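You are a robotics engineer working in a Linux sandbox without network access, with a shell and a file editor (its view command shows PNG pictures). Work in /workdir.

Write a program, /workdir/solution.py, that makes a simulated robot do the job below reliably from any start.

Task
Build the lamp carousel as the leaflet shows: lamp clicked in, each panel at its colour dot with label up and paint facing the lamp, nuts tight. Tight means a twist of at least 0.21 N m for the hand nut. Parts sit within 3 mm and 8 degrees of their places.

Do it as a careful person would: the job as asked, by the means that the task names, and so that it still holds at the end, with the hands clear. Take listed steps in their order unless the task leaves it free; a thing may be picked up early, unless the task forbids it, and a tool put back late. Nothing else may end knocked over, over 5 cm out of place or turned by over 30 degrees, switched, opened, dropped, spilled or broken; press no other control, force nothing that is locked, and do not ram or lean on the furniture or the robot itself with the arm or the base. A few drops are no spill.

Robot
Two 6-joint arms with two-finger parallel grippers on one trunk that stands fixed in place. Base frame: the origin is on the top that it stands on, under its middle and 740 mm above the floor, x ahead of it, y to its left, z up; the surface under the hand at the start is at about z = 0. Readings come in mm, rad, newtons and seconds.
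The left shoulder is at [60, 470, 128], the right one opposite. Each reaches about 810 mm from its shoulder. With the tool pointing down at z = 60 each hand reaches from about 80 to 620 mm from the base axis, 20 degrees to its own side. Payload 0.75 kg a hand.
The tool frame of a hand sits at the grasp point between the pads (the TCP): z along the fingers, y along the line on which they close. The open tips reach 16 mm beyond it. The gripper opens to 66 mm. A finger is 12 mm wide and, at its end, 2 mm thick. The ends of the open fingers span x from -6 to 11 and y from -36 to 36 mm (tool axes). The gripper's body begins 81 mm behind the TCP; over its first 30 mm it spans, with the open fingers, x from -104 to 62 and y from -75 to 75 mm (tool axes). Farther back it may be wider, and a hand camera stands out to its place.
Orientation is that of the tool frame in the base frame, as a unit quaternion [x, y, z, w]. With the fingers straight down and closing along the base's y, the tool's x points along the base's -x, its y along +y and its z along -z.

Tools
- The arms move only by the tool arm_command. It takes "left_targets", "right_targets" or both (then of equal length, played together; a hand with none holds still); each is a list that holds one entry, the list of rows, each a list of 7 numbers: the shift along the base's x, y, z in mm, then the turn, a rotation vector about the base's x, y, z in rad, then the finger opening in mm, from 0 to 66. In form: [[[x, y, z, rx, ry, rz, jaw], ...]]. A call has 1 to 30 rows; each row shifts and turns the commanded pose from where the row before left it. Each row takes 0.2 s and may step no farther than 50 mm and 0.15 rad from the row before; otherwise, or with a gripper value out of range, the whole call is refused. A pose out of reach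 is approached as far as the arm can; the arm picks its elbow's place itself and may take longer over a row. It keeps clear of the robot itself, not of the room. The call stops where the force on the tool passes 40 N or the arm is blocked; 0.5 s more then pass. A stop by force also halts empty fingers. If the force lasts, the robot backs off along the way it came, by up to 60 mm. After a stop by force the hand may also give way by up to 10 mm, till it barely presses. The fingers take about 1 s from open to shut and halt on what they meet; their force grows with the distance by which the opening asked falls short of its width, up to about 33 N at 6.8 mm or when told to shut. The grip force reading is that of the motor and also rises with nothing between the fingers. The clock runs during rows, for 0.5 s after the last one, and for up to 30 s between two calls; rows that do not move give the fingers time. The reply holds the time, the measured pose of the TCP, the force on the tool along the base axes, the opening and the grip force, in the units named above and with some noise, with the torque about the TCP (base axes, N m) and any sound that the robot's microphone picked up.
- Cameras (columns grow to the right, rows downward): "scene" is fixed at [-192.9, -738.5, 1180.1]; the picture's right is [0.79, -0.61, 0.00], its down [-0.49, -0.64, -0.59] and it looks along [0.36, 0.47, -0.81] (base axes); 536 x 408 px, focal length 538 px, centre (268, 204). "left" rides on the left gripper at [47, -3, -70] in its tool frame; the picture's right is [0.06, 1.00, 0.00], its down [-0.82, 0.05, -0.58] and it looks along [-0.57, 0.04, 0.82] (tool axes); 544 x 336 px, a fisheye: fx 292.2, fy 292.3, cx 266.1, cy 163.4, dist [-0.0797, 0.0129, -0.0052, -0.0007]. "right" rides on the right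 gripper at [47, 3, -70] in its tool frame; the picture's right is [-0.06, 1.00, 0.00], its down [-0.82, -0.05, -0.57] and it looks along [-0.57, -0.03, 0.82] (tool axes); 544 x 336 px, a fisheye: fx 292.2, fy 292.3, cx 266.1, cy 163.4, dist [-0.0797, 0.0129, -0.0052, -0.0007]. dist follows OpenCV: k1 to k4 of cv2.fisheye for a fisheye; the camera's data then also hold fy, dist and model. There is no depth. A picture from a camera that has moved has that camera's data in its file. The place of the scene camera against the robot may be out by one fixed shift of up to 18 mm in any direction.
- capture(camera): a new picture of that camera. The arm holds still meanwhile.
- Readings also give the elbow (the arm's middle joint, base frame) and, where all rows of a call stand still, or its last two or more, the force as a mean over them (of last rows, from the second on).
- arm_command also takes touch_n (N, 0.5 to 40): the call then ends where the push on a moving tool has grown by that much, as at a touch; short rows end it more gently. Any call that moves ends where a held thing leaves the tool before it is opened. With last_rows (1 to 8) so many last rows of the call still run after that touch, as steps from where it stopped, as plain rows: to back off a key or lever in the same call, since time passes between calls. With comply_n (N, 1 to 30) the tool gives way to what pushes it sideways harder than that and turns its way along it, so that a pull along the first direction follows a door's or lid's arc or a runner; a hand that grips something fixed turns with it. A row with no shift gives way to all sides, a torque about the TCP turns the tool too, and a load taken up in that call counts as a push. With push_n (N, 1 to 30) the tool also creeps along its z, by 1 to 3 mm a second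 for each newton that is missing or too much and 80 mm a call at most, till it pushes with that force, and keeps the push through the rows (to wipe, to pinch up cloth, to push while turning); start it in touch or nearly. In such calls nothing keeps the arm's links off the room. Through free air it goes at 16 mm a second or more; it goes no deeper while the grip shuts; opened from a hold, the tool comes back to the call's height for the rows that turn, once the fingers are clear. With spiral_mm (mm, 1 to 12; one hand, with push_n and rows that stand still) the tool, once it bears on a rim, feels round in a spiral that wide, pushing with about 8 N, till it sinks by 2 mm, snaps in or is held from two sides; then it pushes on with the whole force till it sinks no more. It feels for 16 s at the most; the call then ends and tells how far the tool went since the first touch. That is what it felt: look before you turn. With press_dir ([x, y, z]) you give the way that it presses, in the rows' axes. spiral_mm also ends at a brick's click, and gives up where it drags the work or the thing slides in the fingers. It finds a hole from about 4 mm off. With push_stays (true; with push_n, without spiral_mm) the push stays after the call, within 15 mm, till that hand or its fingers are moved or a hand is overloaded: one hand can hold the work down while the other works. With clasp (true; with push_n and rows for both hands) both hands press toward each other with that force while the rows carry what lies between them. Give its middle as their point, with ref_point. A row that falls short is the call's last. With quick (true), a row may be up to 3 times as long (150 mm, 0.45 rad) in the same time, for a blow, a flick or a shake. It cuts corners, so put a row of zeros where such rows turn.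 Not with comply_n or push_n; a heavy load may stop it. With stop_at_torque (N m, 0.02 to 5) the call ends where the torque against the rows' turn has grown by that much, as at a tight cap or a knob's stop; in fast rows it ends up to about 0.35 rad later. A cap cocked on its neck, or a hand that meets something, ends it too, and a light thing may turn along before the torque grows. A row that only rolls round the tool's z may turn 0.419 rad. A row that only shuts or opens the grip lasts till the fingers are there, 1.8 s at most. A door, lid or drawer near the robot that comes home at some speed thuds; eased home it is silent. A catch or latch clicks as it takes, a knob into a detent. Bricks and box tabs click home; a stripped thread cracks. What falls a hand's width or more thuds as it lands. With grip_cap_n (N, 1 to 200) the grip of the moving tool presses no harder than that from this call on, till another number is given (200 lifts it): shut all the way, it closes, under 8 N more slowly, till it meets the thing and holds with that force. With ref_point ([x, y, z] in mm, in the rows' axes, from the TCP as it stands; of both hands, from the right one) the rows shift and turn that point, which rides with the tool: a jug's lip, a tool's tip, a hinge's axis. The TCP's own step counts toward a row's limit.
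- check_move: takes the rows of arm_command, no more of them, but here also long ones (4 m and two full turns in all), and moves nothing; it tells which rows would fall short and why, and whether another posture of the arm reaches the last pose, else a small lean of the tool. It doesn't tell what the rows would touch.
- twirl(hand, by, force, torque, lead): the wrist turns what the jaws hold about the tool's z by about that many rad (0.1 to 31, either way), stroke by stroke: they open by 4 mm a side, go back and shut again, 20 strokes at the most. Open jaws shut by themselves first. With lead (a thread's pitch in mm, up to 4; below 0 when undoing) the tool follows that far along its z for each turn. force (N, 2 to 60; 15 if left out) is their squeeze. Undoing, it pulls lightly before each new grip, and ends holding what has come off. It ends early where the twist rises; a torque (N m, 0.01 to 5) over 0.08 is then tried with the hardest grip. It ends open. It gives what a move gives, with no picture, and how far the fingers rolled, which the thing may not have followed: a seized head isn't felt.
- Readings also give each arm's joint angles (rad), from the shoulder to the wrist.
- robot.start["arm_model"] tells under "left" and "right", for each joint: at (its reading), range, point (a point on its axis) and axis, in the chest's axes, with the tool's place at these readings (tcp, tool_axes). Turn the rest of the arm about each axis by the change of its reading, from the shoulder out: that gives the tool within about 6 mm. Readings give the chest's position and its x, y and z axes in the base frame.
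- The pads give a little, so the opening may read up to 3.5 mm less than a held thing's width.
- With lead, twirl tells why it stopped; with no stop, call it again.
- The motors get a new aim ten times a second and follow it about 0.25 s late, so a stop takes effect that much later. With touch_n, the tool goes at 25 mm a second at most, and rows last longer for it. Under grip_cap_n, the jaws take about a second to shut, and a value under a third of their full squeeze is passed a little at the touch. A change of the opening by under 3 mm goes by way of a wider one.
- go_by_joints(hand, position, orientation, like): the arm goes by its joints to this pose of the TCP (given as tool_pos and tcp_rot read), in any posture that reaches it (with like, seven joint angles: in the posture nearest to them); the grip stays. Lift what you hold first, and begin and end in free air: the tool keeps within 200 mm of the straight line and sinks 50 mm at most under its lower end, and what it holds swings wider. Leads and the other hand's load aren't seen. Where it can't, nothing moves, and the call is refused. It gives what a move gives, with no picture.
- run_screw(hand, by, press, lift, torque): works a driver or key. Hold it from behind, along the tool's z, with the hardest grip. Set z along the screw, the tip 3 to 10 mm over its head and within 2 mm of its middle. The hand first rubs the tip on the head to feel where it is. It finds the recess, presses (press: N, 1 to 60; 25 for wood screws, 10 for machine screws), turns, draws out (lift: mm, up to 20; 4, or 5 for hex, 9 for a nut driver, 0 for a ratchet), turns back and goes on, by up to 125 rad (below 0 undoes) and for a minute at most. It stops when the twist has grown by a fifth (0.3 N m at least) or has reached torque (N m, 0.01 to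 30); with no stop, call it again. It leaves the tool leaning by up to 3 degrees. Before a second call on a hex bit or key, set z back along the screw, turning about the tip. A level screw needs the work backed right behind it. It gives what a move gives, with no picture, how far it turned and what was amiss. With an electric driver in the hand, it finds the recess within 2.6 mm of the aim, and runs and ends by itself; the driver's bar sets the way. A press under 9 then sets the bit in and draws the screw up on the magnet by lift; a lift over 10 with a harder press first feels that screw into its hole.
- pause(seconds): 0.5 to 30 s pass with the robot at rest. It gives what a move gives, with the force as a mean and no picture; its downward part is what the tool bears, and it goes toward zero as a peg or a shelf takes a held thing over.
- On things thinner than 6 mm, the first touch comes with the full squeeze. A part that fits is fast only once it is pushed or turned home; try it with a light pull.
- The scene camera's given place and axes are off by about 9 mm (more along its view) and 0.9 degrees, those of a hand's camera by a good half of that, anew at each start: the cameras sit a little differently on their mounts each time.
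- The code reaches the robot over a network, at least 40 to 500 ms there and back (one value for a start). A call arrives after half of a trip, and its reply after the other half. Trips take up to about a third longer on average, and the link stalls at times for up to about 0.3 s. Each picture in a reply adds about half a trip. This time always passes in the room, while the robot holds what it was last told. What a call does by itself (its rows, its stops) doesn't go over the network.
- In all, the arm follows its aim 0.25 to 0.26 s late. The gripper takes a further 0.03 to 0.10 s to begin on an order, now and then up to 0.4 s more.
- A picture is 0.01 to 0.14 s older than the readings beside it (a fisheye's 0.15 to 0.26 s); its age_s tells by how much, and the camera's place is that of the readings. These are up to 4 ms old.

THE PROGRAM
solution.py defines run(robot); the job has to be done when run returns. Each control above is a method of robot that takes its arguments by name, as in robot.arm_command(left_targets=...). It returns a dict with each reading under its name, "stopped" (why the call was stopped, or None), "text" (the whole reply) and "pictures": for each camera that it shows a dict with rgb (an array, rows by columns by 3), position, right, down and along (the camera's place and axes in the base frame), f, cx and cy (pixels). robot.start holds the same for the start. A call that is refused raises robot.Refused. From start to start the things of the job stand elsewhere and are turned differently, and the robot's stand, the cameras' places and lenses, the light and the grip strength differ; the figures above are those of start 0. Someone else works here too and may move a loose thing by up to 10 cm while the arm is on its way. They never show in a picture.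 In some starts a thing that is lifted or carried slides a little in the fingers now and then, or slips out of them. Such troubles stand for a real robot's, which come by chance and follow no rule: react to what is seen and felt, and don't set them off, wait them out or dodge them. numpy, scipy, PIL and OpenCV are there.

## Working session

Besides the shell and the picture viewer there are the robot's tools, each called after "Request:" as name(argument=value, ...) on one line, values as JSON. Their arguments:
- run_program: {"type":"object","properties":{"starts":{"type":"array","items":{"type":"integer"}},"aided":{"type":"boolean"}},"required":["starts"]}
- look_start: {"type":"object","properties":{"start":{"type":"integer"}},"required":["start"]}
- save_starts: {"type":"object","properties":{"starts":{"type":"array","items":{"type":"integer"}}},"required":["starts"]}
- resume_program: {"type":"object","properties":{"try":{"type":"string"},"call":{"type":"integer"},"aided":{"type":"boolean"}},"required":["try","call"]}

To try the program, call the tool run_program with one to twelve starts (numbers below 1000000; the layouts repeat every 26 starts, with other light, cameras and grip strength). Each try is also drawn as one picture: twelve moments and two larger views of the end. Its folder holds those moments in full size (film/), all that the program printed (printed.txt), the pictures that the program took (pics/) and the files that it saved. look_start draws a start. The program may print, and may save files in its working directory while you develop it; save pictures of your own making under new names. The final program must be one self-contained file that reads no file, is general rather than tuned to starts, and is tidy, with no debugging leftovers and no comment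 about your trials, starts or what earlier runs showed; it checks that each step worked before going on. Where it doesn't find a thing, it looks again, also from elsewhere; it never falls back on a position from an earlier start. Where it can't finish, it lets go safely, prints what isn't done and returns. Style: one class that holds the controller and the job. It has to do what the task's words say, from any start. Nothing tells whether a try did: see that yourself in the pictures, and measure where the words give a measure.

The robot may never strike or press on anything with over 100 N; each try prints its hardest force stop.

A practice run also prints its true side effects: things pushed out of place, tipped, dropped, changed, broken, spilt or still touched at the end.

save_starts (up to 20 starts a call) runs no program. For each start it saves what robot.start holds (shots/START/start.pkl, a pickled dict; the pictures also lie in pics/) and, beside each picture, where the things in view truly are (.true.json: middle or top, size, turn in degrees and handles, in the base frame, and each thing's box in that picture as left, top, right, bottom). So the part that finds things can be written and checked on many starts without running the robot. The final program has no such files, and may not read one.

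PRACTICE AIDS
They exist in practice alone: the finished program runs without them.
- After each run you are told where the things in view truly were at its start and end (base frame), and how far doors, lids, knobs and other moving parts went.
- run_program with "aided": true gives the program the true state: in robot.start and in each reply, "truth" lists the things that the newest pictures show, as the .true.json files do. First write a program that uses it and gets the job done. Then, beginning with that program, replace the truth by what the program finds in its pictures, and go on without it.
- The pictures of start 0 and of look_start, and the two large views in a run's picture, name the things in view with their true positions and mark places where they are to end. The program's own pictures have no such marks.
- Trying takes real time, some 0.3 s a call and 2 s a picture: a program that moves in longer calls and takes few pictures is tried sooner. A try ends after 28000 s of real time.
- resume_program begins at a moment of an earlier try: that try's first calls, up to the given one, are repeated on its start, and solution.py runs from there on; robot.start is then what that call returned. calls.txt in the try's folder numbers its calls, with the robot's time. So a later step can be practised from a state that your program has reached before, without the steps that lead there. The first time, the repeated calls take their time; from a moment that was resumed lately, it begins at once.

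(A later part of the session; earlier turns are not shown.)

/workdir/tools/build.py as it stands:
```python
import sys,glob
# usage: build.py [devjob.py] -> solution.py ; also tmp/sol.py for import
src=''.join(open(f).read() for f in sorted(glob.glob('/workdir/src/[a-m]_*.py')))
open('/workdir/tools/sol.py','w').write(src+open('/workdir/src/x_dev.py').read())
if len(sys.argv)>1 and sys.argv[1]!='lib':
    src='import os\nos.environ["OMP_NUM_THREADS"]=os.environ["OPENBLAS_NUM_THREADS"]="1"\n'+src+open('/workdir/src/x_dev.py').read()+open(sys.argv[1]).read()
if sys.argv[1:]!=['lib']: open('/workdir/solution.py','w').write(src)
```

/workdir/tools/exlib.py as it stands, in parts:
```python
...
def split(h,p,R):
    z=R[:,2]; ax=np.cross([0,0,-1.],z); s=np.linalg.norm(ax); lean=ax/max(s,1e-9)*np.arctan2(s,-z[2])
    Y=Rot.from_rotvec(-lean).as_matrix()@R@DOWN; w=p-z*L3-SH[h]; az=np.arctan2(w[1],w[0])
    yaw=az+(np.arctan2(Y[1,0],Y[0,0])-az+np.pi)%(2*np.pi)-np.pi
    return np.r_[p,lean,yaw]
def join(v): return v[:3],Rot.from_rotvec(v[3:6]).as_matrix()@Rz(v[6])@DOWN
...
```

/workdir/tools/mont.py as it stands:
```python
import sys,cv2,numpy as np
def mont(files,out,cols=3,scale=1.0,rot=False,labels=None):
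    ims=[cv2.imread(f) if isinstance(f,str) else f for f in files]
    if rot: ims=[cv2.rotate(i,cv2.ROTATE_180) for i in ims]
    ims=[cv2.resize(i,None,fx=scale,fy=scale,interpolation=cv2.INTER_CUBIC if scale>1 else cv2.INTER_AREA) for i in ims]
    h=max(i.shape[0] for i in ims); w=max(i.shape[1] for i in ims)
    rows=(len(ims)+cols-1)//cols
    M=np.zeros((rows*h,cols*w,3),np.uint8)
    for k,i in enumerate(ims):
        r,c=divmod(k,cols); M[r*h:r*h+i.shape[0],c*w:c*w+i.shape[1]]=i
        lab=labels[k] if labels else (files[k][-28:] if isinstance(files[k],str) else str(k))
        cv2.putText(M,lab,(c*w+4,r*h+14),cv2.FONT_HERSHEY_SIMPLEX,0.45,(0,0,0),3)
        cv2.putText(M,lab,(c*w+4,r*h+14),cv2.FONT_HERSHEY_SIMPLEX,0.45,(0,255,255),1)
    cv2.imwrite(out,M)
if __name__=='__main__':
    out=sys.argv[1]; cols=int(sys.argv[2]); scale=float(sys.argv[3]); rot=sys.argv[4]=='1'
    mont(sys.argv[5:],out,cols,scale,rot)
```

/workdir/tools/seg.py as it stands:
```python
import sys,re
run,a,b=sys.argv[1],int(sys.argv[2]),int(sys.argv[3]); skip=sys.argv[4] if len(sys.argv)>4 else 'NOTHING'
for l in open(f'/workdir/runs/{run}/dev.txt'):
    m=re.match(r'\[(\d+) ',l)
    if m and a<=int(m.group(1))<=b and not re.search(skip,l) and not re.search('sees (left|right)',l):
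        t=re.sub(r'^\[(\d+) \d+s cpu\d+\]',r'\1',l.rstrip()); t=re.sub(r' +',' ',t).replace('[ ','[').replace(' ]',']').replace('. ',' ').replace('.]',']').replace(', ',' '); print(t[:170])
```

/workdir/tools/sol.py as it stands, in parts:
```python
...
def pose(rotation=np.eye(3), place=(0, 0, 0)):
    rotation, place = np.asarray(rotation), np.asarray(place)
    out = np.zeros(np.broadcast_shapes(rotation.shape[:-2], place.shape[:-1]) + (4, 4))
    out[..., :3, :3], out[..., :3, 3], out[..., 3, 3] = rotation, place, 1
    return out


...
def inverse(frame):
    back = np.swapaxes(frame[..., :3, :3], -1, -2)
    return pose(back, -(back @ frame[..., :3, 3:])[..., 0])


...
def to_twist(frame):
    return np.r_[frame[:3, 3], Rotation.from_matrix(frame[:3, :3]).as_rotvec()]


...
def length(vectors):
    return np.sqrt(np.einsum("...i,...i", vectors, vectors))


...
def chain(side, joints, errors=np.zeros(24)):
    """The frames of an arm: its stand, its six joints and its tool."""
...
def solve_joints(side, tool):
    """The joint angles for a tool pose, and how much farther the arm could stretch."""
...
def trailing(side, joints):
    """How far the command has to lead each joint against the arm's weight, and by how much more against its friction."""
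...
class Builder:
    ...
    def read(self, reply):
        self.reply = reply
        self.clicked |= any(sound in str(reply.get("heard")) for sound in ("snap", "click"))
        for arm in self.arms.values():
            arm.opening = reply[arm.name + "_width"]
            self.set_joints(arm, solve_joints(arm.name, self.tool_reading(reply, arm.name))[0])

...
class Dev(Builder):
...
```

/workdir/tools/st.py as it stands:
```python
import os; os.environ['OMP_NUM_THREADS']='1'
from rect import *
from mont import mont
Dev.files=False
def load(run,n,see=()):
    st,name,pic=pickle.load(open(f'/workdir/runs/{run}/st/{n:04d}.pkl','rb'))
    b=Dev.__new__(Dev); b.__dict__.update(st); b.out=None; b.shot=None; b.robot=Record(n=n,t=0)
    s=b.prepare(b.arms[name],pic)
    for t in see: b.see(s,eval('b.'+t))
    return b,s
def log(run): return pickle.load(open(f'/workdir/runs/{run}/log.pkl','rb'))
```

```bash
cd /workdir; python3 tools/seg.py 021_start58 250 263 "slide"; python3 tools/seg.py 021_start62 385 397 "slide"; python3 tools/mont.py tmp/m.png 2 0.75 0 runs/021_start58/ov/0257.jpg runs/021_start58/ov/0258.jpg runs/021_start62/ov/0392.jpg runs/021_start62/ov/0393.jpg
```

```text
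251 l sees red panel n82 sh0.64 sur11.0 [-0.8 1.4 -0.3] [0.4 0.9 0.9] sg [1.3 1.7 1] [0.8 0.6 0.6]
251 l sees red panel n82 sh0.85 sur11.5 [5.7 -4.5 -0] [-2.6 -2.7 -0.2] sg [1.3 1.7 1] [0.8 0.6 0.6]
253 travel l [306 68 162] q [-1 0.44 1.19 -0.06 1.54 0.06] miss [1.3 -0.1 2.3] [0.1 0.2 0.2]
254 l sees base n75 sh0.76 sur0.9 [-0.5 -0.5 -0.1] [0 0.1 -0.1] sg [0.9 0.9 0.8] [0.2 0.2 0.2]
254 l sees red panel n108 sh0.73 sur2.3 [-0.1 -0.1 0.1] [-0.1 0.1 -0.1] sg [0.3 0.5 0.4] [0.2 0.1 0.2]
255 r sees base n142 sh0.86 sur1.1 [-0.1 0.5 0.5] [0.2 -0.1 -0] sg [1.3 1.8 1.5] [0.2 0.2 0.2]
255 r no view of red panel
257 l sees base n75 sh0.73 sur0.4 [-0.1 -0.1 -0.2] [-0.1 0 -0] sg [0.4 0.4 0.5] [0.1 0.2 0.1]
257 l sees red panel n107 sh0.66 sur0.6 [-0 0.1 0.2] [0 0.1 0] sg [0.3 0.5 0.4] [0.2 0.1 0.2]
257 l sees red panel n107 sh0.70 sur3.1 [0.9 1 -1] [-1 -0.7 -0.1] sg [0.3 0.5 0.4] [0.2 0.1 0.2]
258 r sees base n144 sh0.85 sur0.4 [-0.1 0.1 0] [0.1 -0 -0] sg [0.7 0.5 0.7] [0.1 0.1 0.1]
258 r no view of red panel
263 lower 13.0 [0.09 -1.2 17.17 -0.17 0.17 -0.08] [2.0 -3.0 7.2]
385 l sees green panel n56 sh0.89 sur2.6 [0.5 2.5 -0.3] [0.9 -0.3 0] sg [1.3 1.6 0.9] [0.7 0.6 0.6]
387 travel l [202 -7 162] q [-1.25 0.28 1.46 -0.08 1.08 -2.81] miss [0.5 0.9 1.4] [0.1 0 0.5]
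388 l sees base n109 sh0.88 sur1.2 [-0.1 0.5 -0.3] [0.1 0.1 0] sg [0.9 0.9 0.8] [0.2 0.2 0.2]
388 l sees green panel n91 sh0.65 sur5.5 [-0 -0.8 -0] [-0.4 0 0.1] sg [0.4 0.5 0.6] [0.2 0.2 0.2]
388 l sees green panel n91 sh0.95 sur6.5 [3.1 -0.9 -0.3] [-0.4 -1.4 -0.3] sg [0.4 0.5 0.6] [0.2 0.2 0.2]
389 travel r [121 -99 144] q [1.6 -0.19 2.22 -0.64 0.65 1.15] miss [0.4 0.9 1.1] [0.2 -0 0.1]
390 r sees base n159 sh0.69 sur1.9 [-0.1 0.6 0.5] [-0 -0.1 -0.1] sg [1 1.1 1] [0.2 0.2 0.2]
390 r sees base n159 sh0.73 sur1.0 [-0.7 0.4 -0.2] [-0.2 -0.1 0.1] sg [1 1.1 1] [0.2 0.2 0.2]
390 r sees green panel n68 sh0.50 sur1.0 [-0 0.5 -0] [0.1 -0 0.1] sg [0.5 0.6 0.9] [0.3 0.2 0.2]
390 r sees green panel n68 sh0.60 sur9.2 [-2.4 -2.3 1.3] [-1.5 1.6 0.9] sg [0.5 0.6 0.9] [0.3 0.2 0.2]
391 travel l [203 -7 155] q [-1.25 0.28 1.48 -0.06 1.05 -2.82] miss [-0.2 0.1 -0.1] [-0.2 -0.2 0.1]
392 l sees base n104 sh0.87 sur1.1 [0.2 -0.1 0.1] [0 0.1 -0.1] sg [0.4 0.4 0.5] [0.1 0.1 0.1]
392 l sees green panel n97 sh0.91 sur0.1 [-0.1 -0.1 -0] [-0 0 0] sg [0.3 0.5 0.5] [0.2 0.1 0.2]
393 r sees base n152 sh0.72 sur0.9 [-0 0.1 -0] [-0.1 -0 -0] sg [0.3 0.3 0.3] [0.1 0.1 0.1]
393 r sees green panel n70 sh0.69 sur6.7 [0.7 -0.5 -0.3] [-0.1 -0.1 -0] sg [0.4 0.5 0.4] [0.2 0.2 0.2]
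393 r sees green panel n70 sh0.70 sur2.2 [1.4 -0.2 -0.4] [0.6 -0.5 -0.5] sg [0.4 0.5 0.4] [0.2 0.2 0.2]
397 lower 13.0 [-1.02 1.29 15.72 0.48 0.24 0.15] [1.6 -3.2 4.0]
```

View /workdir/tmp/m.png

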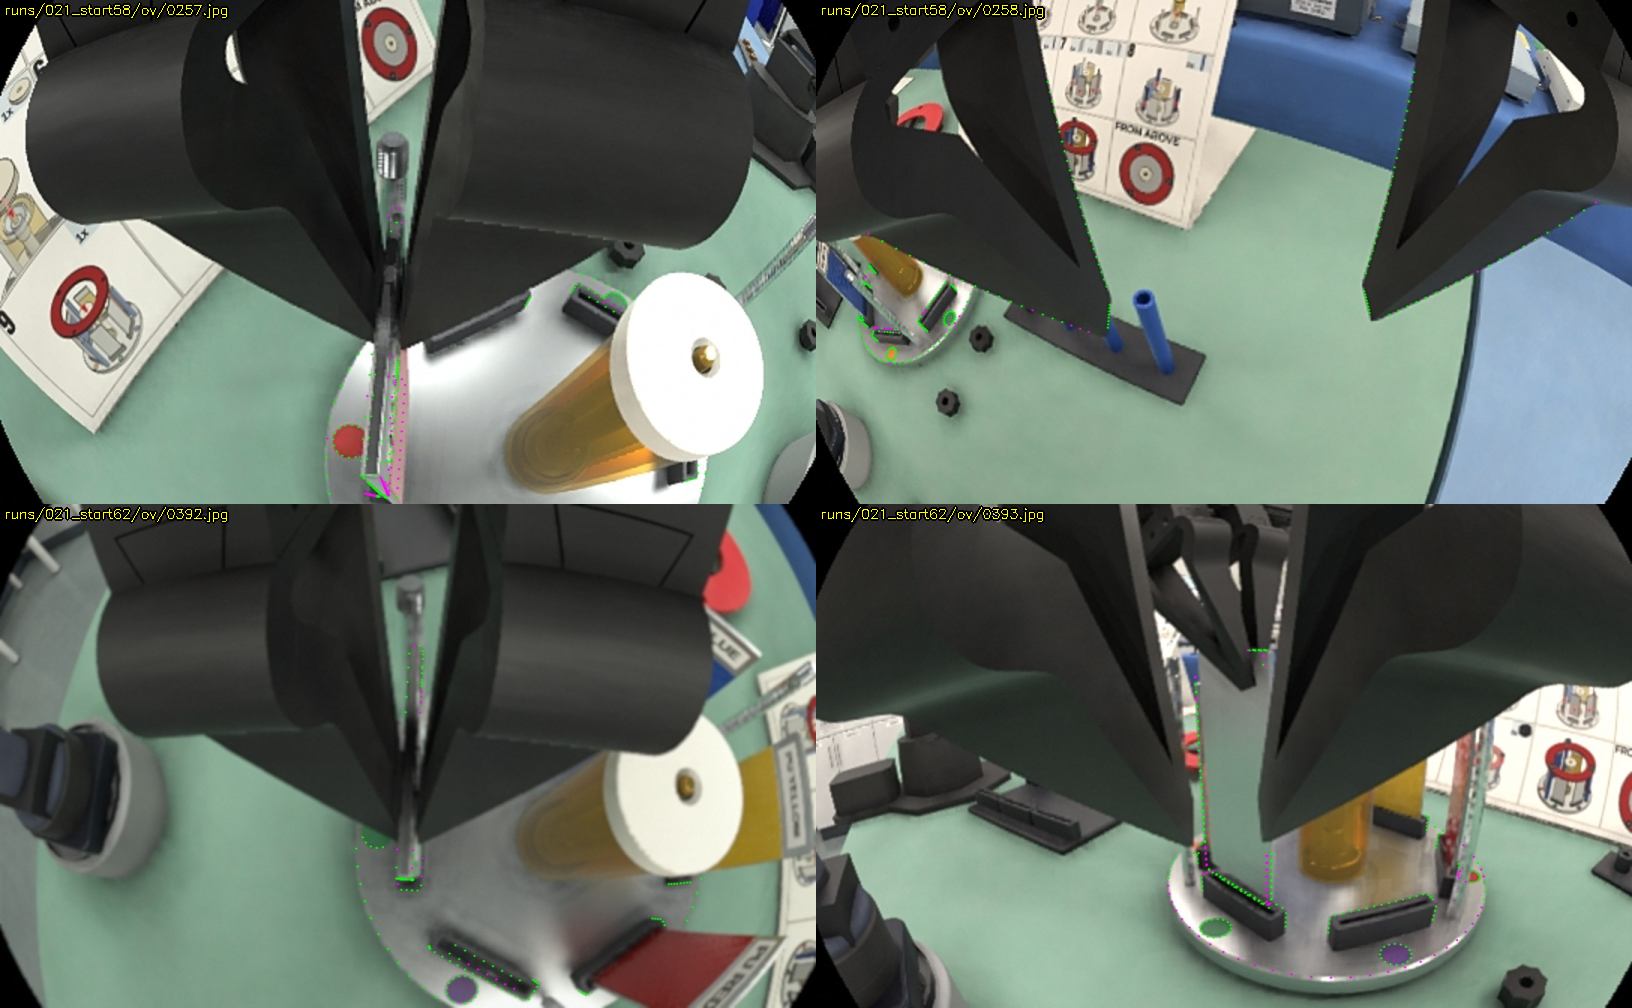

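```bash
cd /workdir; python3 tools/build.py lib; cat > tmp/pan.py <<'E'
import sys,glob,re; sys.path.insert(0,'/workdir/tools')
from st import *
Dev.quiet=True
for run in sys.argv[1:]:
    L=log(run); out={}
    txt=open(f'runs/{run}/dev.txt').read()
    for m in re.finditer(r'\[(\d+) [^\]]*\] left \[',txt):
        n=int(m.group(1))
    last=None
    for f in sorted(glob.glob(f'runs/{run}/st/*.pkl')):
        n=int(f[-8:-4]); st,name,pic=pickle.load(open(f,'rb'))
        arms=[a for a in st['arms'].values() if a.held and a.held.kind=='panel']
        if not arms: continue
        a=arms[0]; t=a.held
        out.setdefault((t.name[:3],a.name[0]),[]).append((n,name[0],round(t.local[1,3],1)))
    print(run[-2:],' | '.join(f'{k[0]}{k[1]} '+' '.join(f'{v[2]}' for v in vs[1:6]) for k,vs in out.items()))
E
python3 tmp/pan.py 021_start{54,56,57,58,59,60,61,62,63,68}
```

```text
54 blul -0.4 -0.2 -0.2 -0.1 -0.1 | yell -0.1 0.1 0.2 0.4 0.4 | redl -0.5 -0.2 -0.1 0.0 0.1 | redr -0.6 -0.5 -0.2 -0.2 -0.3 | oral -0.3 -0.2 -0.2 -0.1 -0.1 | grel 0.6 0.9 0.8 0.9 0.8 | purl -0.6 -0.4 -0.3 -0.2 -0.2
56 blul -0.3 -0.1 0.0 0.1 0.2 | yell -0.7 -0.6 -0.6 -0.6 -0.5 | redl -0.1 -0.1 0.1 0.0 0.0 | redr -0.1 -0.2 -0.1 -0.2 -0.2 | oral -0.5 0.0 0.2 0.3 0.3 | grel 0.2 0.2 0.3 0.2 0.2 | purl -0.0 0.0 0.2 0.1 0.2
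57 blul 0.2 0.2 0.2 0.2 0.2 | yell 0.5 0.3 0.3 0.2 0.3 | redl 0.5 0.4 0.4 0.3 0.3 | redr 0.4 0.4 0.3 0.3 0.3 | oral 0.1 -0.0 0.0 -0.0 0.0 | grel -0.3 -0.0 -0.1 0.1 0.1 | purl -0.0 0.3 0.5 0.3 0.3
58 blul 0.0 0.0 0.2 0.0 0.0 | yell 0.3 -0.1 0.0 -0.1 -0.2 | redl 5.8 5.7 5.7 5.6 5.6 | oral -0.7 -0.3 -0.0 -0.3 -0.2 | grel 0.3 0.0 -0.0 -0.8 -2.0 | purl -0.4 -0.4 -0.4 -0.1 -0.2
59 blul 0.3 0.4 0.2 0.3 0.2 | yell 0.2 0.2 0.2 0.2 0.1 | redl 0.4 0.3 -1.2 -0.5 0.1 | redr 0.3 0.1 -0.0 -0.1 -0.1 | oral 0.3 0.3 0.3 0.2 0.3 | grel 0.5 0.5 -1.0 -0.2 0.2 | purl 0.4 -0.0 -0.1 -0.1 -0.3
60 blul 0.5 0.0 0.0 0.1 -0.2 | yell 0.5 0.1 0.0 0.0 -0.1 | redl -0.0 -0.1 -0.0 -0.1 -0.0 | oral 0.5 0.7 0.9 0.3 0.2 | grel 0.2 0.3 0.3 0.4 0.4 | grer 0.7 0.3 1.1 1.4 -0.4 | purl -1.6 -0.1 0.1 0.0 -0.1
61 blul -1.3 -0.7 -0.7 -0.6 -0.4 | yell -0.3 -0.2 0.0 0.0 0.0 | redl -0.1 0.3 -0.0 0.2 0.2 | redr 0.2 0.2 0.2 0.2 -0.0 | oral -0.3 0.0 0.1 0.1 0.2 | grel -0.4 0.5 0.4 0.4 0.2 | purl -0.2 -1.6 -1.4 -1.3 -1.4
62 blul -0.2 -0.1 0.0 0.1 0.1 | yell -0.2 -0.2 0.0 0.0 0.1 | redl 1.0 -0.4 -0.3 -0.3 -0.3 | redr 1.0 0.5 0.5 0.5 0.3 | oral 1.8 0.2 0.2 0.0 0.1 | grel 0.6 3.7 3.7 3.6 4.0 | purl 1.2 -0.3 -0.1 -0.6 -0.1
63 blul 0.0 -0.0 0.0 0.1 0.0 | yell 0.3 0.1 0.1 0.1 0.2 | redl 0.1 0.1 0.1 -0.1 -0.0 | oral -0.3 -0.0 0.0 0.1 0.2 | grel -0.1 0.1 0.2 0.3 0.3 | purl -0.3 -0.1 -0.1 0.0 0.0
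68 blul 0.4 0.1 0.1 0.1 0.1 | yell 0.5 0.4 0.3 0.2 0.3 | redl 0.7 0.7 0.6 0.5 0.5 | redr 0.4 0.2 0.2 0.2 0.1 | oral 0.2 0.3 0.2 0.3 0.2 | grel 0.5 0.2 0.2 0.2 0.2 | purl 
```

```bash
cd /workdir; cat > tmp/pan.py <<'E'
import sys,glob,re; sys.path.insert(0,'/workdir/tools')
from st import *
Dev.quiet=True
for run in sys.argv[1:]:
    out=[]; last=None
    for f in sorted(glob.glob(f'runs/{run}/st/*.pkl')):
        n=int(f[-8:-4]); st,name,pic=pickle.load(open(f,'rb'))
        arms=[a for a in st['arms'].values() if a.held and a.held.kind not in ('panel','nut')]
        if not arms: last=None; continue
        a=arms[0]; t=a.held
        if last!=t.index: out.append((t.name[:3]+a.name[0],[])); last=t.index
        out[-1][1].append(round(t.local[1,3] if t.kind!='ring' else t.local[1,2]*100,1))
    print(run[-2:],' | '.join(f'{k} {vs[1] if len(vs)>1 else ""} {vs[min(5,len(vs)-1)]} [{min(vs)} {max(vs)}]' for k,vs in out))
E
python3 tmp/pan.py 021_start{54,56,57,58,59,60,61,62,63,68}; for s in 54 56 57 58 59 60 61 62 63 68; do python3 - $s <<'E'
import sys,re
cur=None; out=[]
for l in open(f'/workdir/runs/021_start{sys.argv[1]}/dev.txt'):
    m=re.search(r'=== (\w+)',l)
    if m: out.append([m.group(1)[:3],0]); first=None
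    m=re.search(r'\] lower (\S+)',l)
    if m:
        n=int(l[1:].split()[0])
        if first is None or n>lastn+1: out[-1][1]+=1
        first=1; lastn=n
print(sys.argv[1],' '.join(f'{a}{b}' for a,b in out if a!='nut'))
E
done
```

```text
54 lamr -0.6 -0.4 [-0.6 0.0] | narr -0.0 -0.2 [-0.2 0.0] | widr -0.5 -0.5 [-0.5 -0.1] | lidr -0.0 -0.0 [-0.2 0.2] | spar 0.4 -0.1 [-0.3 0.4] | spar -0.0 -0.2 [-1.7 0.1] | spar 0.9 0.6 [0.2 0.9] | rinl -0.6 -0.7 [-1.4 0.0]
56 lamr -0.6 -0.6 [-0.7 0.0] | narr 0.2 0.4 [0.0 0.5] | widr 0.9 0.8 [0.2 0.9] | lidr -0.1 -0.0 [-0.1 -0.0] | spar 0.1 0.3 [0.0 0.5] | spar -0.5 -0.3 [-0.5 -0.1] | spar -0.2 -0.3 [-1.2 -0.0] | rinl 0.2 -0.3 [-0.3 0.3]
57 lamr 0.2 0.2 [0.1 0.4] | narr 0.4 0.3 [-0.0 0.4] | widl 0.5 0.5 [0.1 0.5] | lidr 0.0 -0.0 [-0.1 -0.0] | spar -0.4 -0.5 [-0.5 -0.1] | spar 0.1 -0.1 [-0.4 0.1] | spar 0.1 0.3 [0.0 0.3] | rinl 0.8 0.6 [0.0 1.0]
58 lamr -0.3 -0.2 [-0.5 -0.0] | narr -0.3 -0.3 [-0.5 0.0] | widr -0.1 -0.1 [-0.2 -0.0] | lidr 0.0 -0.0 [0.0 0.0] | spar 0.4 0.7 [-0.1 0.7] | spar 0.0 -0.0 [-0.3 0.1] | spar 0.3 0.2 [0.0 0.9] | rinl -0.1 -0.2 [-0.3 0.1]
59 lamr 0.4 0.4 [0.0 0.5] | narr 0.3 0.5 [-0.0 0.5] | widr -0.3 -0.3 [-0.3 -0.0] | lidr 0.1 0.1 [0.0 0.1] | spar 0.1 0.3 [-0.1 0.4] | spar  -0.0 [-0.0 -0.0]
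60 lamr 0.4 0.3 [0.1 0.4] | narl 0.9 0.7 [0.1 0.9] | widr -1.2 -1.0 [-1.2 -0.1] | lidr 0.1 0.1 [0.0 0.1] | spar -0.4 -0.4 [-0.5 -0.1] | spar 0.5 0.2 [-0.0 0.5] | spar 0.8 0.5 [-0.4 0.8] | rinl 0.5 -0.2 [-0.2 0.5]
61 lamr 0.6 -0.2 [-0.3 0.7] | narl 1.2 1.2 [0.0 1.2] | widr 1.3 1.2 [0.1 1.3] | lidr 0.1 0.1 [0.0 0.1] | spar -0.3 -0.4 [-0.6 -0.0] | spar 0.1 0.2 [0.1 0.7] | spar 0.5 0.3 [0.0 0.5] | rinl -0.4 -0.2 [-0.5 0.0]
62 lamr 0.2 0.3 [0.1 0.4] | narr -0.9 -0.9 [-1.0 -0.0] | widr -0.1 -0.1 [-0.2 -0.1] | lidr -0.0 -0.0 [0.0 0.0] | spar 0.2 0.2 [0.1 0.2] | spar -0.4 -0.3 [-0.4 -0.1] | spar -0.2 -0.3 [-0.7 0.0] | rinl  -0.0 [-0.0 -0.0]
63 lamr -1.1 -0.8 [-1.1 0.0] | narr -0.3 -0.4 [-0.5 0.0] | widr -1.4 -1.4 [-1.4 -0.1] | lidr -0.1 -0.2 [-0.2 0.1] | spar -0.1 -0.1 [-0.1 0.1] | spar 0.1 -0.2 [-0.3 0.1] | spar  -0.1 [-0.1 -0.1]
68 lamr -1.2 -1.2 [-1.2 -0.2] | narr 0.3 0.3 [0.0 0.4] | widr -0.3 -0.4 [-0.4 -0.0] | lidr -0.0 -0.0 [-0.1 0.0]
54 lam1 nar2 wid2 lid2 blu1 yel1 red2 red1 ora1 gre1 pur1 spa1 spa1 spa1 rin1
56 lam1 nar2 wid2 lid1 blu1 yel1 red1 red1 ora1 gre3 pur1 spa1 spa1 spa2 rin1
57 lam1 nar2 wid2 lid4 blu1 yel1 red1 red1 ora1 gre1 pur1 spa3 spa1 spa1 rin1
58 lam1 nar2 wid2 lid1 blu1 yel1 red6 ora2 gre2 pur1 spa1 spa1 spa1 rin1
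59 lam1 nar2 wid2 lid1 blu1 yel1 red1 red1 ora1 gre1 pur1 spa1 spa0 spa0 spa0 spa0 spa0 spa0 spa0 spa0
60 lam1 nar2 wid2 lid1 blu1 yel1 red1 ora2 gre1 gre1 gre1 pur4 spa1 spa1 spa1 rin1
61 lam1 nar2 wid2 lid1 blu1 yel1 red1 red1 ora1 gre1 pur5 spa2 spa1 spa2 rin1
62 lam1 nar2 wid2 lid0 lid1 blu1 yel1 red1 red1 ora1 gre11 pur1 spa1 spa1 spa1 rin0 rin0 rin0 rin0 rin0 rin0 rin0 rin0
63 lam1 nar2 wid2 lid1 blu1 yel1 red1 ora1 gre1 pur1 spa1 spa1 spa0 spa0 spa0 spa0 spa0 spa0 spa0 spa0
68 lam1 nar2 wid2 lid1 blu1 yel1 red1 red1 ora1 gre1 pur0
```

```bash
cd /workdir; python3 - <<'E'
import sys; sys.path.insert(0,'tools')
from st import *
L=log('021_start57')
for n,name,k,r in L:
    for sd,rng in (('left',range(694,703)),('right',range(1120,1130))):
        if n in rng and name!='capture': print(n,r[sd+'_tool_pos'],r[sd+'_width'],r[sd+'_gripper_force'],r[sd+'_contact_force'],r[sd+'_torque'],r[sd+'_joint angles'][-1],r.get('heard'))
E
python3 tools/seg.py 021_start57 1105 1129 "no view|sees (base|ring)"; python3 tools/crop.py 70 3 4 nut 021_57:684 021_57:691 021_57:698 021_57:1105 021_57:1111 021_57:1117 021_57:1123 2>&1 | tail -1; ls runs/021_start57/st | awk '$1>"1095" && $1<"1130"' | tr '\n' ' '
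```

```text
694 [346.8, 41.0, 172.3] 26.6 12.9 [-1.5, 2.5, 0.0] [-0.08, -0.05, -0.02] 2.155 None
695 [344.3, 39.3, 172.0] 26.6 12.8 [-2.8, 3.8, -1.2] [-0.06, -0.1, 0.06] -2.138 None
696 [344.4, 39.5, 172.7] 37.5 0.0 [-2.0, 2.4, -2.3] [-0.02, -0.05, -0.06] -2.142 None
697 [345.0, 38.7, 172.9] 37.5 0.1 [0.9, -1.9, 0.8] [0.02, 0.02, 0.0] 2.145 None
699 [347.1, 35.5, 170.8] 37.5 0.1 [-3.1, 5.4, -1.9] [-0.06, -0.04, -0.06] 2.147 None
700 [344.0, 34.5, 171.3] 26.5 13.2 [-3.7, 6.0, 0.3] [-0.08, -0.07, -0.06] 2.15 None
701 [330.0, 25.6, 170.7] 0.1 0.0 [0.9, -1.4, 1.3] [0.04, 0.03, -0.03] 1.314 None
702 [329.9, 25.7, 170.7] 11.9 0.0 [-1.6, 1.2, -0.2] [-0.06, -0.05, 0.02] 1.316 None
1120 [190.9, 31.9, 168.7] 37.9 0.1 [0.3, -1.6, 0.4] [-0.07, 0.06, -0.05] -0.881 None
1122 [192.8, 27.5, 171.9] 37.9 0.1 [-1.4, -2.3, -2.7] [0.01, -0.02, -0.06] -0.899 None
1123 [193.4, 30.2, 171.6] 37.9 0.0 [1.7, 5.4, 0.9] [-0.02, 0.01, 0.01] -0.899 None
1124 [193.0, 29.7, 171.2] 25.7 33.5 [1.3, 3.8, 2.8] [-0.05, -0.08, 0.0] -0.899 None
1125 [192.5, 29.3, 171.8] 25.6 32.9 [0.0, -0.7, 2.8] [0.05, -0.3, 0.08] -0.66 None
1126 [191.7, 29.1, 172.3] 25.7 32.9 [1.0, 1.4, 3.7] [-0.09, -0.11, 0.05] -0.407 None
1127 [191.3, 29.1, 172.8] 25.5 33.2 [1.4, 2.8, 4.0] [-0.28, -0.02, 0.15] -0.159 None
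1128 [191.3, 29.0, 175.5] 0.0 25.6 [-1.1, -2.3, -0.7] [0.02, -0.03, -0.05] 0.091 None
1129 [191.8, 29.4, 175.6] 11.9 0.1 [0.5, 0.9, 0.5] [-0.04, 0.02, -0.04] 0.089 None
1105 jaw r 38.0 -> 37.8 0.1
1106 roll -4.31 T [0.04 0.02 -0.06] F [1.5 3.6 1.0] w 37.8 lag6 -0.02 nut in tool [array([-0.4 1.4 16.5])]
1107 r sees nut n60 sh0.89 sur0.9 [0 0.2 -0.3] [-0.1 0 6.4] sg [0.4 0.5 0.8] [0.2 0.3 8.6]
1108 slide r [-1.6 -0.8 -5] miss [0.3 -1.2 4.9]
1109 slide r [-0.3 1.2 -5] miss [0.6 0.9 5.4]
1110 jaw r 0.0 -> 27.4 12.1
1111 roll 4.3 T [-0.05 -0.07 0.08] F [1.1 1.5 5.3] w 26.5 lag6 0.007 nut in tool [array([-1.1 0.2 16.2])]
1112 jaw r 38.0 -> 37.8 0.0
1113 roll -3.8 T [-0.08 -0.02 0.0] F [-0.3 1.9 0.5] w 37.8 lag6 -0.018 nut in tool [array([-0.3 1.5 17])]
1114 r sees nut n60 sh0.97 sur1.6 [-0.3 -0.2 0.3] [0.1 -0 6.7] sg [0.4 0.4 0.7] [0.2 0.3 8.6]
1115 slide r [-2.5 0.1 -6] miss [0.9 -2.2 5.9]
1116 slide r [-0.9 2.2 -5.9] miss [0.7 0.4 6.3]
1117 jaw r 0.0 -> 27.2 13.1
1118 roll 3.29 T [-0.19 0.0 0.08] F [1.4 1.2 5.9] w 26.6 lag6 0.012 nut in tool [array([-0.2 0.2 16.6])]
1119 jaw r 38.0 -> 37.9 0.1
1120 roll -2.54 T [-0.07 0.06 -0.05] F [0.3 -1.6 0.4] w 37.9 lag6 -0.016 nut in tool [array([0.8 -0.6 16.6])]
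1121 r sees nut n60 sh0.13 sur0.8 [0.5 0.2 0.2] [-0 0.1 -2.4] sg [0.7 0.8 0.9] [0.3 0.3 8.6]
1122 slide r [1.1 -2.6 -4.5] miss [0.1 -1.8 7.7]
1123 slide r [-0.1 1.8 -7.8] miss [0.6 1 7.7]
1124 jaw r 0.0 -> 25.7 33.5
1125 roll 0.25 T [0.05 -0.3 0.08] F [0.0 -0.7 2.8] w 25.6 lag6 0.006 nut in tool [array([2.4 0.5 19.3])]
1126 roll 0.25 T [-0.09 -0.11 0.05] F [1.0 1.4 3.7] w 25.7 lag6 0.004 nut in tool [array([2.4 -1  19.8])]
1127 roll 0.25 T [-0.28 -0.02 0.15] F [1.4 2.8 4.0] w 25.5 lag6 0.007 nut in tool [array([2.2 -2  20.3])]
1128 EVENT (1128 None 'stopped in row 2 (right hand): the held thing left the tool; the commanded pose is now the measured one')
1128 MISHAP the right arm stopped: stopped in row 2 (right hand): the held thing left the tool; the commanded pose is now the measured one
1129 jaw r 12.0 -> 11.9 0.1
FileNotFoundError: [Errno 2] No such file or directory: '/workdir/runs/021_start57/st/1105.pkl'
1100.pkl 1107.pkl 1114.pkl 1121.pkl 
```

```bash
cd /workdir; cat > tmp/fr.py <<'E'
import sys,glob,re; sys.path.insert(0,'/workdir/tools')
from st import *
for run in sorted(glob.glob('runs/021_*')):
    F=pickle.load(open(run+'/fr.pkl','rb'))
    for side in ('left','right'):
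        rows=[[] for _ in range(6)]
        for n,sd,j0,aims,j1,free,ins,held,lag in F:
            if sd!=side or not free or not ins or held or len(aims)<4: continue
            sag,fr=trailing(sd,aims[-1]); last=aims[-1]-aims[max(0,len(aims)-6)]
            for j in range(6):
                if abs(last[j])>0.02 and np.sign(last[j])==np.sign(j1[j]-j0[j]): rows[j].append((np.sign(last[j]),fr[j],sag[j],aims[-1][j]-j1[j]))
        s=''
        for j in range(6):
            R=np.array(rows[j])
            if len(R)<6: s+=' | -'; continue
            A=np.c_[R[:,0]*R[:,1],R[:,2] if j in(1,2,3,4) else np.ones(len(R))*1e-3]; c=np.linalg.lstsq(A,R[:,3],rcond=None)[0]
            s+=f' | f{c[0]:.2f} s{c[1]:5.2f} r{1e3*np.std(R[:,3]-A@c):.1f}'
        print(run[-2:],side[0],len(rows[1]),s)
E
python3 tmp/fr.py
```

```text
54 l 71  | f0.77 s 0.08 r4.1 | f0.87 s 0.93 r5.1 | f2.15 s 0.56 r15.5 | f1.68 s 0.13 r2.7 | f2.46 s 2.60 r4.8 | f1.05 s-0.32 r4.8
54 r 64  | f1.52 s 3.20 r5.7 | f1.00 s 1.24 r7.6 | f0.95 s 0.63 r6.6 | f1.15 s 1.79 r2.9 | f2.19 s 1.04 r4.8 | f1.62 s17.49 r18.6
56 l 96  | f1.46 s-0.17 r6.9 | f0.98 s 1.41 r9.6 | f0.24 s-0.98 r20.6 | f-0.89 s 4.82 r15.5 | f1.61 s 8.65 r19.1 | f2.56 s-10.14 r18.7
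56 r 91  | f0.96 s-1.25 r4.2 | f0.96 s 1.07 r6.1 | f0.85 s 0.67 r8.0 | f1.18 s 1.29 r4.1 | f1.39 s 0.82 r7.0 | f1.23 s-2.21 r6.5
57 l 77  | f1.11 s 0.92 r2.9 | f0.91 s 0.97 r4.7 | f0.98 s 1.07 r12.4 | f2.13 s 2.26 r15.0 | f0.46 s 1.59 r10.5 | f1.58 s-0.50 r16.3
57 r 67  | f1.13 s 1.06 r2.9 | f1.01 s 0.88 r4.7 | f1.16 s 0.64 r7.8 | f1.95 s 1.45 r5.1 | f1.68 s 2.88 r7.7 | f1.60 s 2.68 r5.6
58 l 96  | f1.05 s-0.76 r4.0 | f1.05 s 1.23 r7.9 | f0.82 s-0.36 r18.7 | f1.21 s 1.77 r6.9 | f2.76 s 3.96 r15.3 | f2.06 s-17.60 r18.4
58 r 99  | f1.09 s-0.71 r4.8 | f0.78 s 0.71 r3.8 | f1.16 s 1.40 r5.6 | f1.61 s 0.33 r4.4 | f2.00 s-0.50 r5.3 | f1.24 s-1.96 r6.7
59 l 61  | f1.29 s-0.69 r4.0 | f0.97 s 1.18 r4.9 | f0.96 s 0.91 r6.9 | f0.72 s 0.72 r4.3 | f1.15 s 1.59 r6.2 | f1.34 s-2.39 r6.3
59 r 79  | f0.87 s 1.05 r4.6 | f1.04 s 1.25 r4.1 | f0.88 s 0.77 r4.6 | f1.25 s 0.08 r3.8 | f1.48 s 0.07 r4.5 | f1.16 s-0.09 r5.9
60 l 77  | f1.01 s-0.11 r3.3 | f0.92 s 0.97 r4.1 | f0.85 s 0.58 r5.9 | f1.99 s 0.69 r2.5 | f1.41 s 0.94 r4.1 | f1.28 s 1.17 r4.4
60 r 88  | f0.73 s 2.16 r4.0 | f0.78 s 0.73 r3.6 | f1.30 s 1.51 r5.2 | f1.62 s-0.21 r4.2 | f1.26 s 0.48 r4.2 | f1.29 s 0.80 r6.6
61 l 104  | f1.90 s 4.65 r8.4 | f1.11 s 1.32 r6.8 | f0.60 s-0.55 r16.2 | f1.34 s 2.43 r9.4 | f3.65 s 2.74 r11.5 | f1.75 s 9.85 r17.4
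61 r 104  | f0.83 s 1.21 r3.8 | f0.93 s 0.91 r2.9 | f1.24 s 1.08 r4.5 | f1.70 s 0.83 r3.9 | f1.25 s 2.07 r3.6 | f1.29 s 2.64 r4.8
62 l 85  | f0.94 s 0.92 r4.1 | f1.00 s 0.87 r3.2 | f1.19 s 1.10 r5.2 | f1.82 s 0.56 r2.8 | f1.44 s 1.33 r3.9 | f0.99 s 0.56 r5.4
62 r 69  | f1.07 s 0.29 r2.9 | f0.95 s 1.08 r3.1 | f0.91 s 1.01 r5.3 | f0.97 s 1.00 r3.1 | f0.86 s 0.78 r4.8 | f1.42 s-6.69 r6.5
63 l 66  | f1.38 s 2.20 r4.8 | f0.86 s 1.07 r3.3 | f0.96 s 1.01 r3.5 | f-0.11 s 1.70 r3.5 | f1.46 s 0.48 r3.3 | f1.59 s 1.99 r6.1
63 r 75  | f0.87 s 0.29 r3.1 | f0.94 s 0.95 r2.7 | f1.20 s 1.06 r4.1 | f0.44 s 1.95 r3.4 | f1.05 s 2.01 r4.1 | f1.30 s 0.54 r4.9
64 l 16  | f1.18 s 1.71 r2.3 | f1.00 s 1.03 r2.3 | f1.10 s 0.91 r2.9 | f0.53 s 2.52 r1.7 | f2.39 s 1.94 r2.0 | f1.58 s 1.96 r2.7
64 r 20  | f1.37 s 2.38 r2.9 | f0.80 s 0.97 r3.3 | f1.31 s 1.08 r3.1 | f1.23 s 1.63 r1.7 | f1.11 s 1.06 r2.8 | f1.25 s 1.28 r3.1
65 l 4  | f0.68 s-0.56 r2.2 | - | - | - | - | f0.94 s-0.34 r3.8
65 r 10  | f1.02 s-0.15 r2.8 | f0.81 s 0.69 r3.2 | f1.29 s 1.89 r7.9 | f2.55 s 0.54 r2.0 | f-3.27 s 5.73 r1.2 | f1.24 s 0.44 r3.4
68 l 49  | f1.14 s-1.02 r2.8 | f0.93 s 0.97 r3.0 | f1.02 s 0.95 r4.9 | f1.79 s 0.89 r2.4 | f1.28 s-0.26 r3.4 | f1.60 s-0.25 r3.7
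68 r 41  | f1.35 s 7.49 r6.9 | f0.97 s 1.21 r6.2 | f0.91 s 0.72 r5.5 | f2.30 s 0.41 r2.8 | f0.55 s 0.84 r3.7 | f1.72 s 5.87 r5.6
```

```bash
cd /workdir; cat > tmp/fr2.py <<'E'
import sys,glob,re; sys.path.insert(0,'/workdir/tools')
from st import *
for a in sys.argv[1:]:
    run,side,n0,n1=a.split(':'); side={'l':'left','r':'right'}[side]
    F=pickle.load(open(f'runs/021_start{run}/fr.pkl','rb')); s=''
    for n,sd,j0,aims,j1,free,ins,held,lag in F:
        if sd!=side or not free or len(aims)<8 or not int(n0)<n<int(n1): continue
        sag,fr=trailing(sd,aims); j=j0
        for rest,w in zip(aims[1:]-sag[1:],fr[1:]): j=np.clip(j,rest-w,rest+w)
        e=to_twist(inverse(chain(sd,j)[-1])@chain(sd,j1)[-1]); d=chain(sd,j1)[-1][:3,3]-chain(sd,j)[-1][:3,3]
        s+=f'{n}{"" if ins else "*"}({d[0]:.0f},{d[1]:.0f},{d[2]:.0f};{length(e[3:])*1e3:.0f}) '
    print(a,s,'\n')
E
python3 tmp/fr2.py 57:l:0:1300 57:r:400:1300 56:r:300:1200 54:r:0:700; grep -c go_by runs/021_start57/calls.txt; grep go_by runs/021_start57/calls.txt | cut -c1-100; python3 -c "
import sys; sys.path.insert(0,'tools')
from st import *
for n,name,k,r in log('021_start57'):
    if name=='go_by_joints': print(n,k,r[k['hand']+'_tool_pos'],r[k['hand']+'_tcp_rot'],r['stopped'])
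"
```

```text
57:l:0:1300 2(0,0,-1;7) 5(0,0,0;2) 7(0,-1,-0;2) 9(0,-0,-1;4) 11(-0,-1,0;2) 13(0,0,1;7) 23(1,-0,-1;5) 26(1,0,-0;4) 30(2,-0,-0;2) 42(-2,-0,-1;9) 60(0,-1,-1;4) 72(0,1,-2;6) 74(0,0,-1;2) 90(-0,-2,-0;3) 111(-0,-0,-1;2) 119(-2,0,-3;5) 156(-0,-0,-2;5) 168(-0,-1,-2;3) 222(-0,-0,-2;5) 233(-1,-0,4;9) 255(-1,0,-1;3) 265(-1,1,-3;4) 289(-1,-1,-1;4) 301(-1,-0,-3;7) 302(-0,1,-5;7) 320(1,0,-3;2) 333(-1,-1,-3;3) 335(-1,0,-1;2) 355(-1,-0,-2;3) 368(-1,1,-3;3) 392(-1,0,-2;4) 403(-1,0,-4;7) 404(1,1,-3;4) 427(-1,1,-2;4) 438(-2,3,-4;6) 463(-1,0,-3;1) 476(-0,1,-2;5) 478(-1,1,-1;6) 509(-0,1,-1;5) 529(-1,1,-1;4) 542(-1,2,-2;6) 565(1,-0,-3;5) 578(0,1,-1;9) 580(1,-0,-2;5) 603(0,2,-2;2) 612(-1,2,-5;12) 631(-1,1,-3;7) 651(1,1,-4;2) 660(1,1,-1;8) 705(0,-1,2;2) 707(1,-0,-0;3) 709(1,-1,-1;4) 711(1,0,1;2) 713(1,0,0;2) 724(-0,-0,-0;3) 795(-0,-0,5;9) 809(0,-0,6;2) 838(-1,0,3;14) 881(-0,-1,5;6) 987(-1,-0,5;7) 1010(-0,0,5;6) 1012(0,-0,6;5) 1014(-0,-1,5;5) 1016(0,1,6;8) 1018(0,1,6;6) 1030(-0,1,5;5) 1032(0,0,5;5) 1055(-2,-1,7;12) 1131(-1,-0,6;7) 1133(-1,-0,5;9) 1135(-1,1,7;3) 1137(-2,-1,8;6) 1139(-0,0,7;10) 1179(-0,-1,6;8) 1200(0,-1,7;11) 1211(-1,-1,6;7)  

57:r:400:1300 406(1,-0,2;2) 424(0,1,3;5) 441(1,-0,2;5) 443(1,-1,2;4) 465(1,1,2;4) 474(0,0,1;9) 531(-0,1,3;4) 540(-0,1,2;6) 567(-1,1,3;5) 576(-3,-1,0;5) 601(1,1,3;8) 614(-1,-1,1;6) 633(-1,1,2;9) 641(-0,-1,1;5) 649(-2,0,3;7) 663(-1,-0,2;6) 681(0,1,3;7) 714(0,0,2;9) 716(1,1,1;11) 718(-0,3,1;11) 720(1,0,3;6) 722(2,1,2;8) 797(1,-0,1;12) 807(-0,0,1;9) 1019(0,2,3;9) 1021(2,1,1;9) 1023(1,2,1;5) 1025(0,1,2;7) 1027(1,1,2;14) 1028(2,1,-1;7) 1141(-2,-0,1;6) 1143(1,0,-0;6) 1145(0,-0,-2;6) 1147(1,-0,-0;5) 1149(1,-0,0;6) 1151(-1,1,-1;4) 1169(1,-1,-0;5) 1177(-2,-0,-2;6) 1283(1,-1,9;3)  

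56:r:300:1200 315(1,-1,-0;2) 331(2,0,0;5) 352(1,-0,-1;3) 368(1,2,-1;6) 369(-1,0,-1;6) 418(2,2,1;4) 433(1,1,0;2) 435(3,2,0;5) 453(1,1,1;7) 454(1,1,1;2) 462(-1,1,-0;5) 495(-1,-1,1;5) 503(-1,1,-2;6) 528(1,1,2;3) 536(-0,2,-0;4) 571(1,1,-1;3) 584(1,0,-1;2) 602(1,-0,-2;9) 614(0,0,0;1) 622(1,0,-1;3) 638(2,1,-1;7) 640(2,2,0;4) 667(-3,2,-2;6) 715(-0,0,-1;4) 716(1,2,0;7) 756(-0,2,-1;8) 827(1,-1,-1;4) 835(-0,1,-0;6) 1086(0,1,5;20) 1096(-1,0,7;15)  

54:r:0:700 4(-0,-0,1;5) 14(-1,-0,1;3) 16(-0,1,-2;4) 18(2,0,-1;2) 20(-0,1,0;4) 22(-0,-0,1;3) 28(-1,1,1;2) 36(0,-0,1;5) 58(2,-0,2;3) 66(1,0,-1;2) 100(3,0,0;6) 108(1,-0,-0;3) 141(0,0,0;3) 149(1,-1,-0;4) 173(1,-1,2;4) 187(1,0,1;4) 205(0,-1,1;5) 220(1,-0,1;4) 238(0,1,2;5) 255(-0,0,1;2) 287(1,-0,5;6) 296(2,0,0;3) 297(-0,0,0;9) 316(0,-2,0;7) 331(3,-1,-1;6) 351(2,0,-1;7) 367(0,1,1;8) 384(1,0,0;5) 399(2,-1,-0;5) 419(0,0,0;3) 427(-0,-0,-0;2) 460(-1,-0,1;4) 468(1,0,1;8) 492(-0,-1,2;2) 501(0,-2,1;2) 523(-0,-2,1;4) 535(1,-0,-0;6) 537(0,1,1;5) 556(0,-1,1;6) 567(-0,1,1;4) 568(1,-2,-1;7) 576(1,-2,-0;3) 601(2,2,0;7) 603(3,3,1;10) 605(4,2,-1;11) 607(1,2,0;6) 609(2,-0,-0;13) 633(2,-1,-1;12) 635(3,2,-2;19) 637(3,1,-2;14) 639(3,0,1;16) 641(2,-0,-1;23) 665(4,0,-0;23) 667(4,2,-2;28) 669(2,1,-2;26) 671(4,1,-1;22) 673(3,1,-1;31) 697(3,1,-2;34) 699(3,3,-2;40)  

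4
1 1.4 s go_by_joints
3 6.4 s go_by_joints
704 1232.9 s go_by_joints
1140 2015.2 s go_by_joints
1 {'hand': 'left', 'position': [287.3, 3.0, 214.5], 'orientation': [0.0029997990201982446, 0.9999330067327482, 0.009999330067327481, -0.0049996650336637406]} [287.9, 2.8, 209.1] [0.004, 1.0, 0.016, -0.008] None
3 {'hand': 'right', 'position': [291.4, -300.4, 308.1], 'orientation': [-0.0019999070064862473, 0.9999535032431237, -0.004999767516215619, -0.00799962802594499]} [291.9, -300.1, 307.3] [-0.002, 1.0, -0.006, -0.01] None
704 {'hand': 'left', 'position': [333.0133502569427, 26.650643335556822, 215.42314420436333], 'orientation': [-0.14883266898715414, 0.9886914162514822, -0.016675288753735345, -0.007749504356940861]} [331.6, 25.8, 209.2] [-0.148, 0.989, -0.01, -0.01] None
1140 {'hand': 'right', 'position': [193.05420670771392, 24.636203895382362, 223.2991124378675], 'orientation': [-0.5597575862136184, 0.8251478657010206, 0.07033524299162792, 0.029247187876146427]} [191.3, 23.9, 214.7] [-0.563, 0.824, 0.064, 0.021] None
```

```bash
cd /workdir; cat > tmp/fr3.py <<'E'
import sys,glob,re; sys.path.insert(0,'/workdir/tools')
from st import *
def test(run,side,ft,fr_,show=False):
    L=log(run); F={f[0]:f for f in pickle.load(open(f'runs/{run}/fr.pkl','rb')) if f[1]==side}; C=None; out=[]; ok=False
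    for n,name,k,r in L:
        if name=='go_by_joints' and k['hand']==side: C=pose(Rotation.from_quat(k['orientation']).as_matrix(),k['position']); ok=True
        if name=='arm_command' and side+'_targets' in k and C is not None:
            if r['stopped']: ok=False
            R=np.array(k[side+'_targets'][0]); P=[]
            T=ft(R[:,:3]); W=Rotation.from_rotvec(fr_(R[:,3:6])).as_matrix()
            for t,w in zip(T,W): C=pose(w@C[:3,:3],C[:3,3]+t); P.append(C)
            f=F.get(n)
            if ok and f and f[5] and len(P)>7:
                aims=solve_joints(side,np.array(P))[0]; sag,fr=trailing(side,aims); j=f[2]
                for rest,w in zip(aims-sag,fr): j=np.clip(j,rest-w,rest+w)
                A,B=chain(side,j)[-1],chain(side,f[4])[-1]; out.append(np.r_[n,B[:3,3]-A[:3,3],1e3*Rotation.from_matrix(B[:3,:3]@A[:3,:3].T).as_rotvec()])
    return np.array(out)
H={'none':(lambda t:t,lambda w:w),'t.1':(lambda t:t.round(1),lambda w:w),'t.1 r3':(lambda t:t.round(1),lambda w:w.round(3)),'t.1 r4':(lambda t:t.round(1),lambda w:w.round(4)),
   't2 r3':(lambda t:t.round(2),lambda w:w.round(3)),'t.1 r2':(lambda t:t.round(1),lambda w:w.round(2)),'t0':(lambda t:t.round(0),lambda w:w),
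   'dead.05':(lambda t:t*(length(t)>.05)[:,None],lambda w:w),'dead.2':(lambda t:t*(length(t)>.2)[:,None],lambda w:w),'rdead':(lambda t:t,lambda w:w*(length(w)>.001)[:,None])}
if __name__=='__main__':
  for h,(a,b) in H.items():
    s=''
    for run,side in (('57','left'),('57','right'),('54','right'),('56','left'),('58','left'),('61','left'),('62','left'),('60','right')):
        o=test('021_start'+run,side,a,b); s+=f' | {np.sqrt((o[:,1:4]**2).sum(1).mean()):.1f} {np.sqrt((o[:,4:]**2).sum(1).mean()):4.1f}'
    print(f'{h:8}',s)
E
python3 tmp/fr3.py
```

```text
none      | 3.8  5.8 | 2.5  6.6 | 3.6 22.4 | 5.6 14.0 | 6.3 18.6 | 5.0 13.7 | 1.5  4.8 | 2.0  5.3
t.1       | 1.5  5.7 | 1.6  6.5 | 3.7 22.4 | 2.1 13.9 | 1.6 18.5 | 1.5 13.4 | 1.3  4.8 | 1.3  5.3
t.1 r3    | 1.5 14.2 | 1.7 16.3 | 3.7 20.8 | 2.0 12.4 | 1.5 70.5 | 1.6 41.6 | 1.3 19.7 | 1.3 22.1
t.1 r4    | 1.5  9.0 | 1.6  7.8 | 3.7 22.0 | 2.1 16.0 | 1.5 22.4 | 1.5  8.8 | 1.3  5.0 | 1.3  5.1
t2 r3     | 3.9 14.3 | 2.5 16.3 | 3.6 20.8 | 6.0 12.4 | 6.7 70.4 | 5.5 41.5 | 1.5 19.7 | 2.1 22.1
t.1 r2    | 3.8 260.1 | 2.1 209.6 | 4.0 220.0 | 2.8 190.0 | 3.3 373.2 | 2.5 298.8 | 2.0 275.3 | 1.8 212.7
t0        | 11.2  5.7 | 9.0  6.9 | 17.8 22.4 | 18.6 13.5 | 13.4 18.8 | 34.0 13.9 | 16.6  5.4 | 13.4  5.7
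dead.05   | 2.3  5.7 | 2.2  6.6 | 3.6 22.4 | 2.3 13.9 | 1.9 18.5 | 2.8 13.4 | 1.5  4.8 | 2.0  5.3
dead.2    | 2.3  5.7 | 2.4  6.6 | 3.6 22.4 | 2.3 13.9 | 1.9 18.5 | 2.7 13.4 | 1.5  4.8 | 2.2  5.3
rdead     | 3.8  6.2 | 2.5  6.6 | 3.6 22.1 | 5.6 18.5 | 6.3 19.1 | 5.0 12.6 | 1.5  5.0 | 2.0  5.4
```

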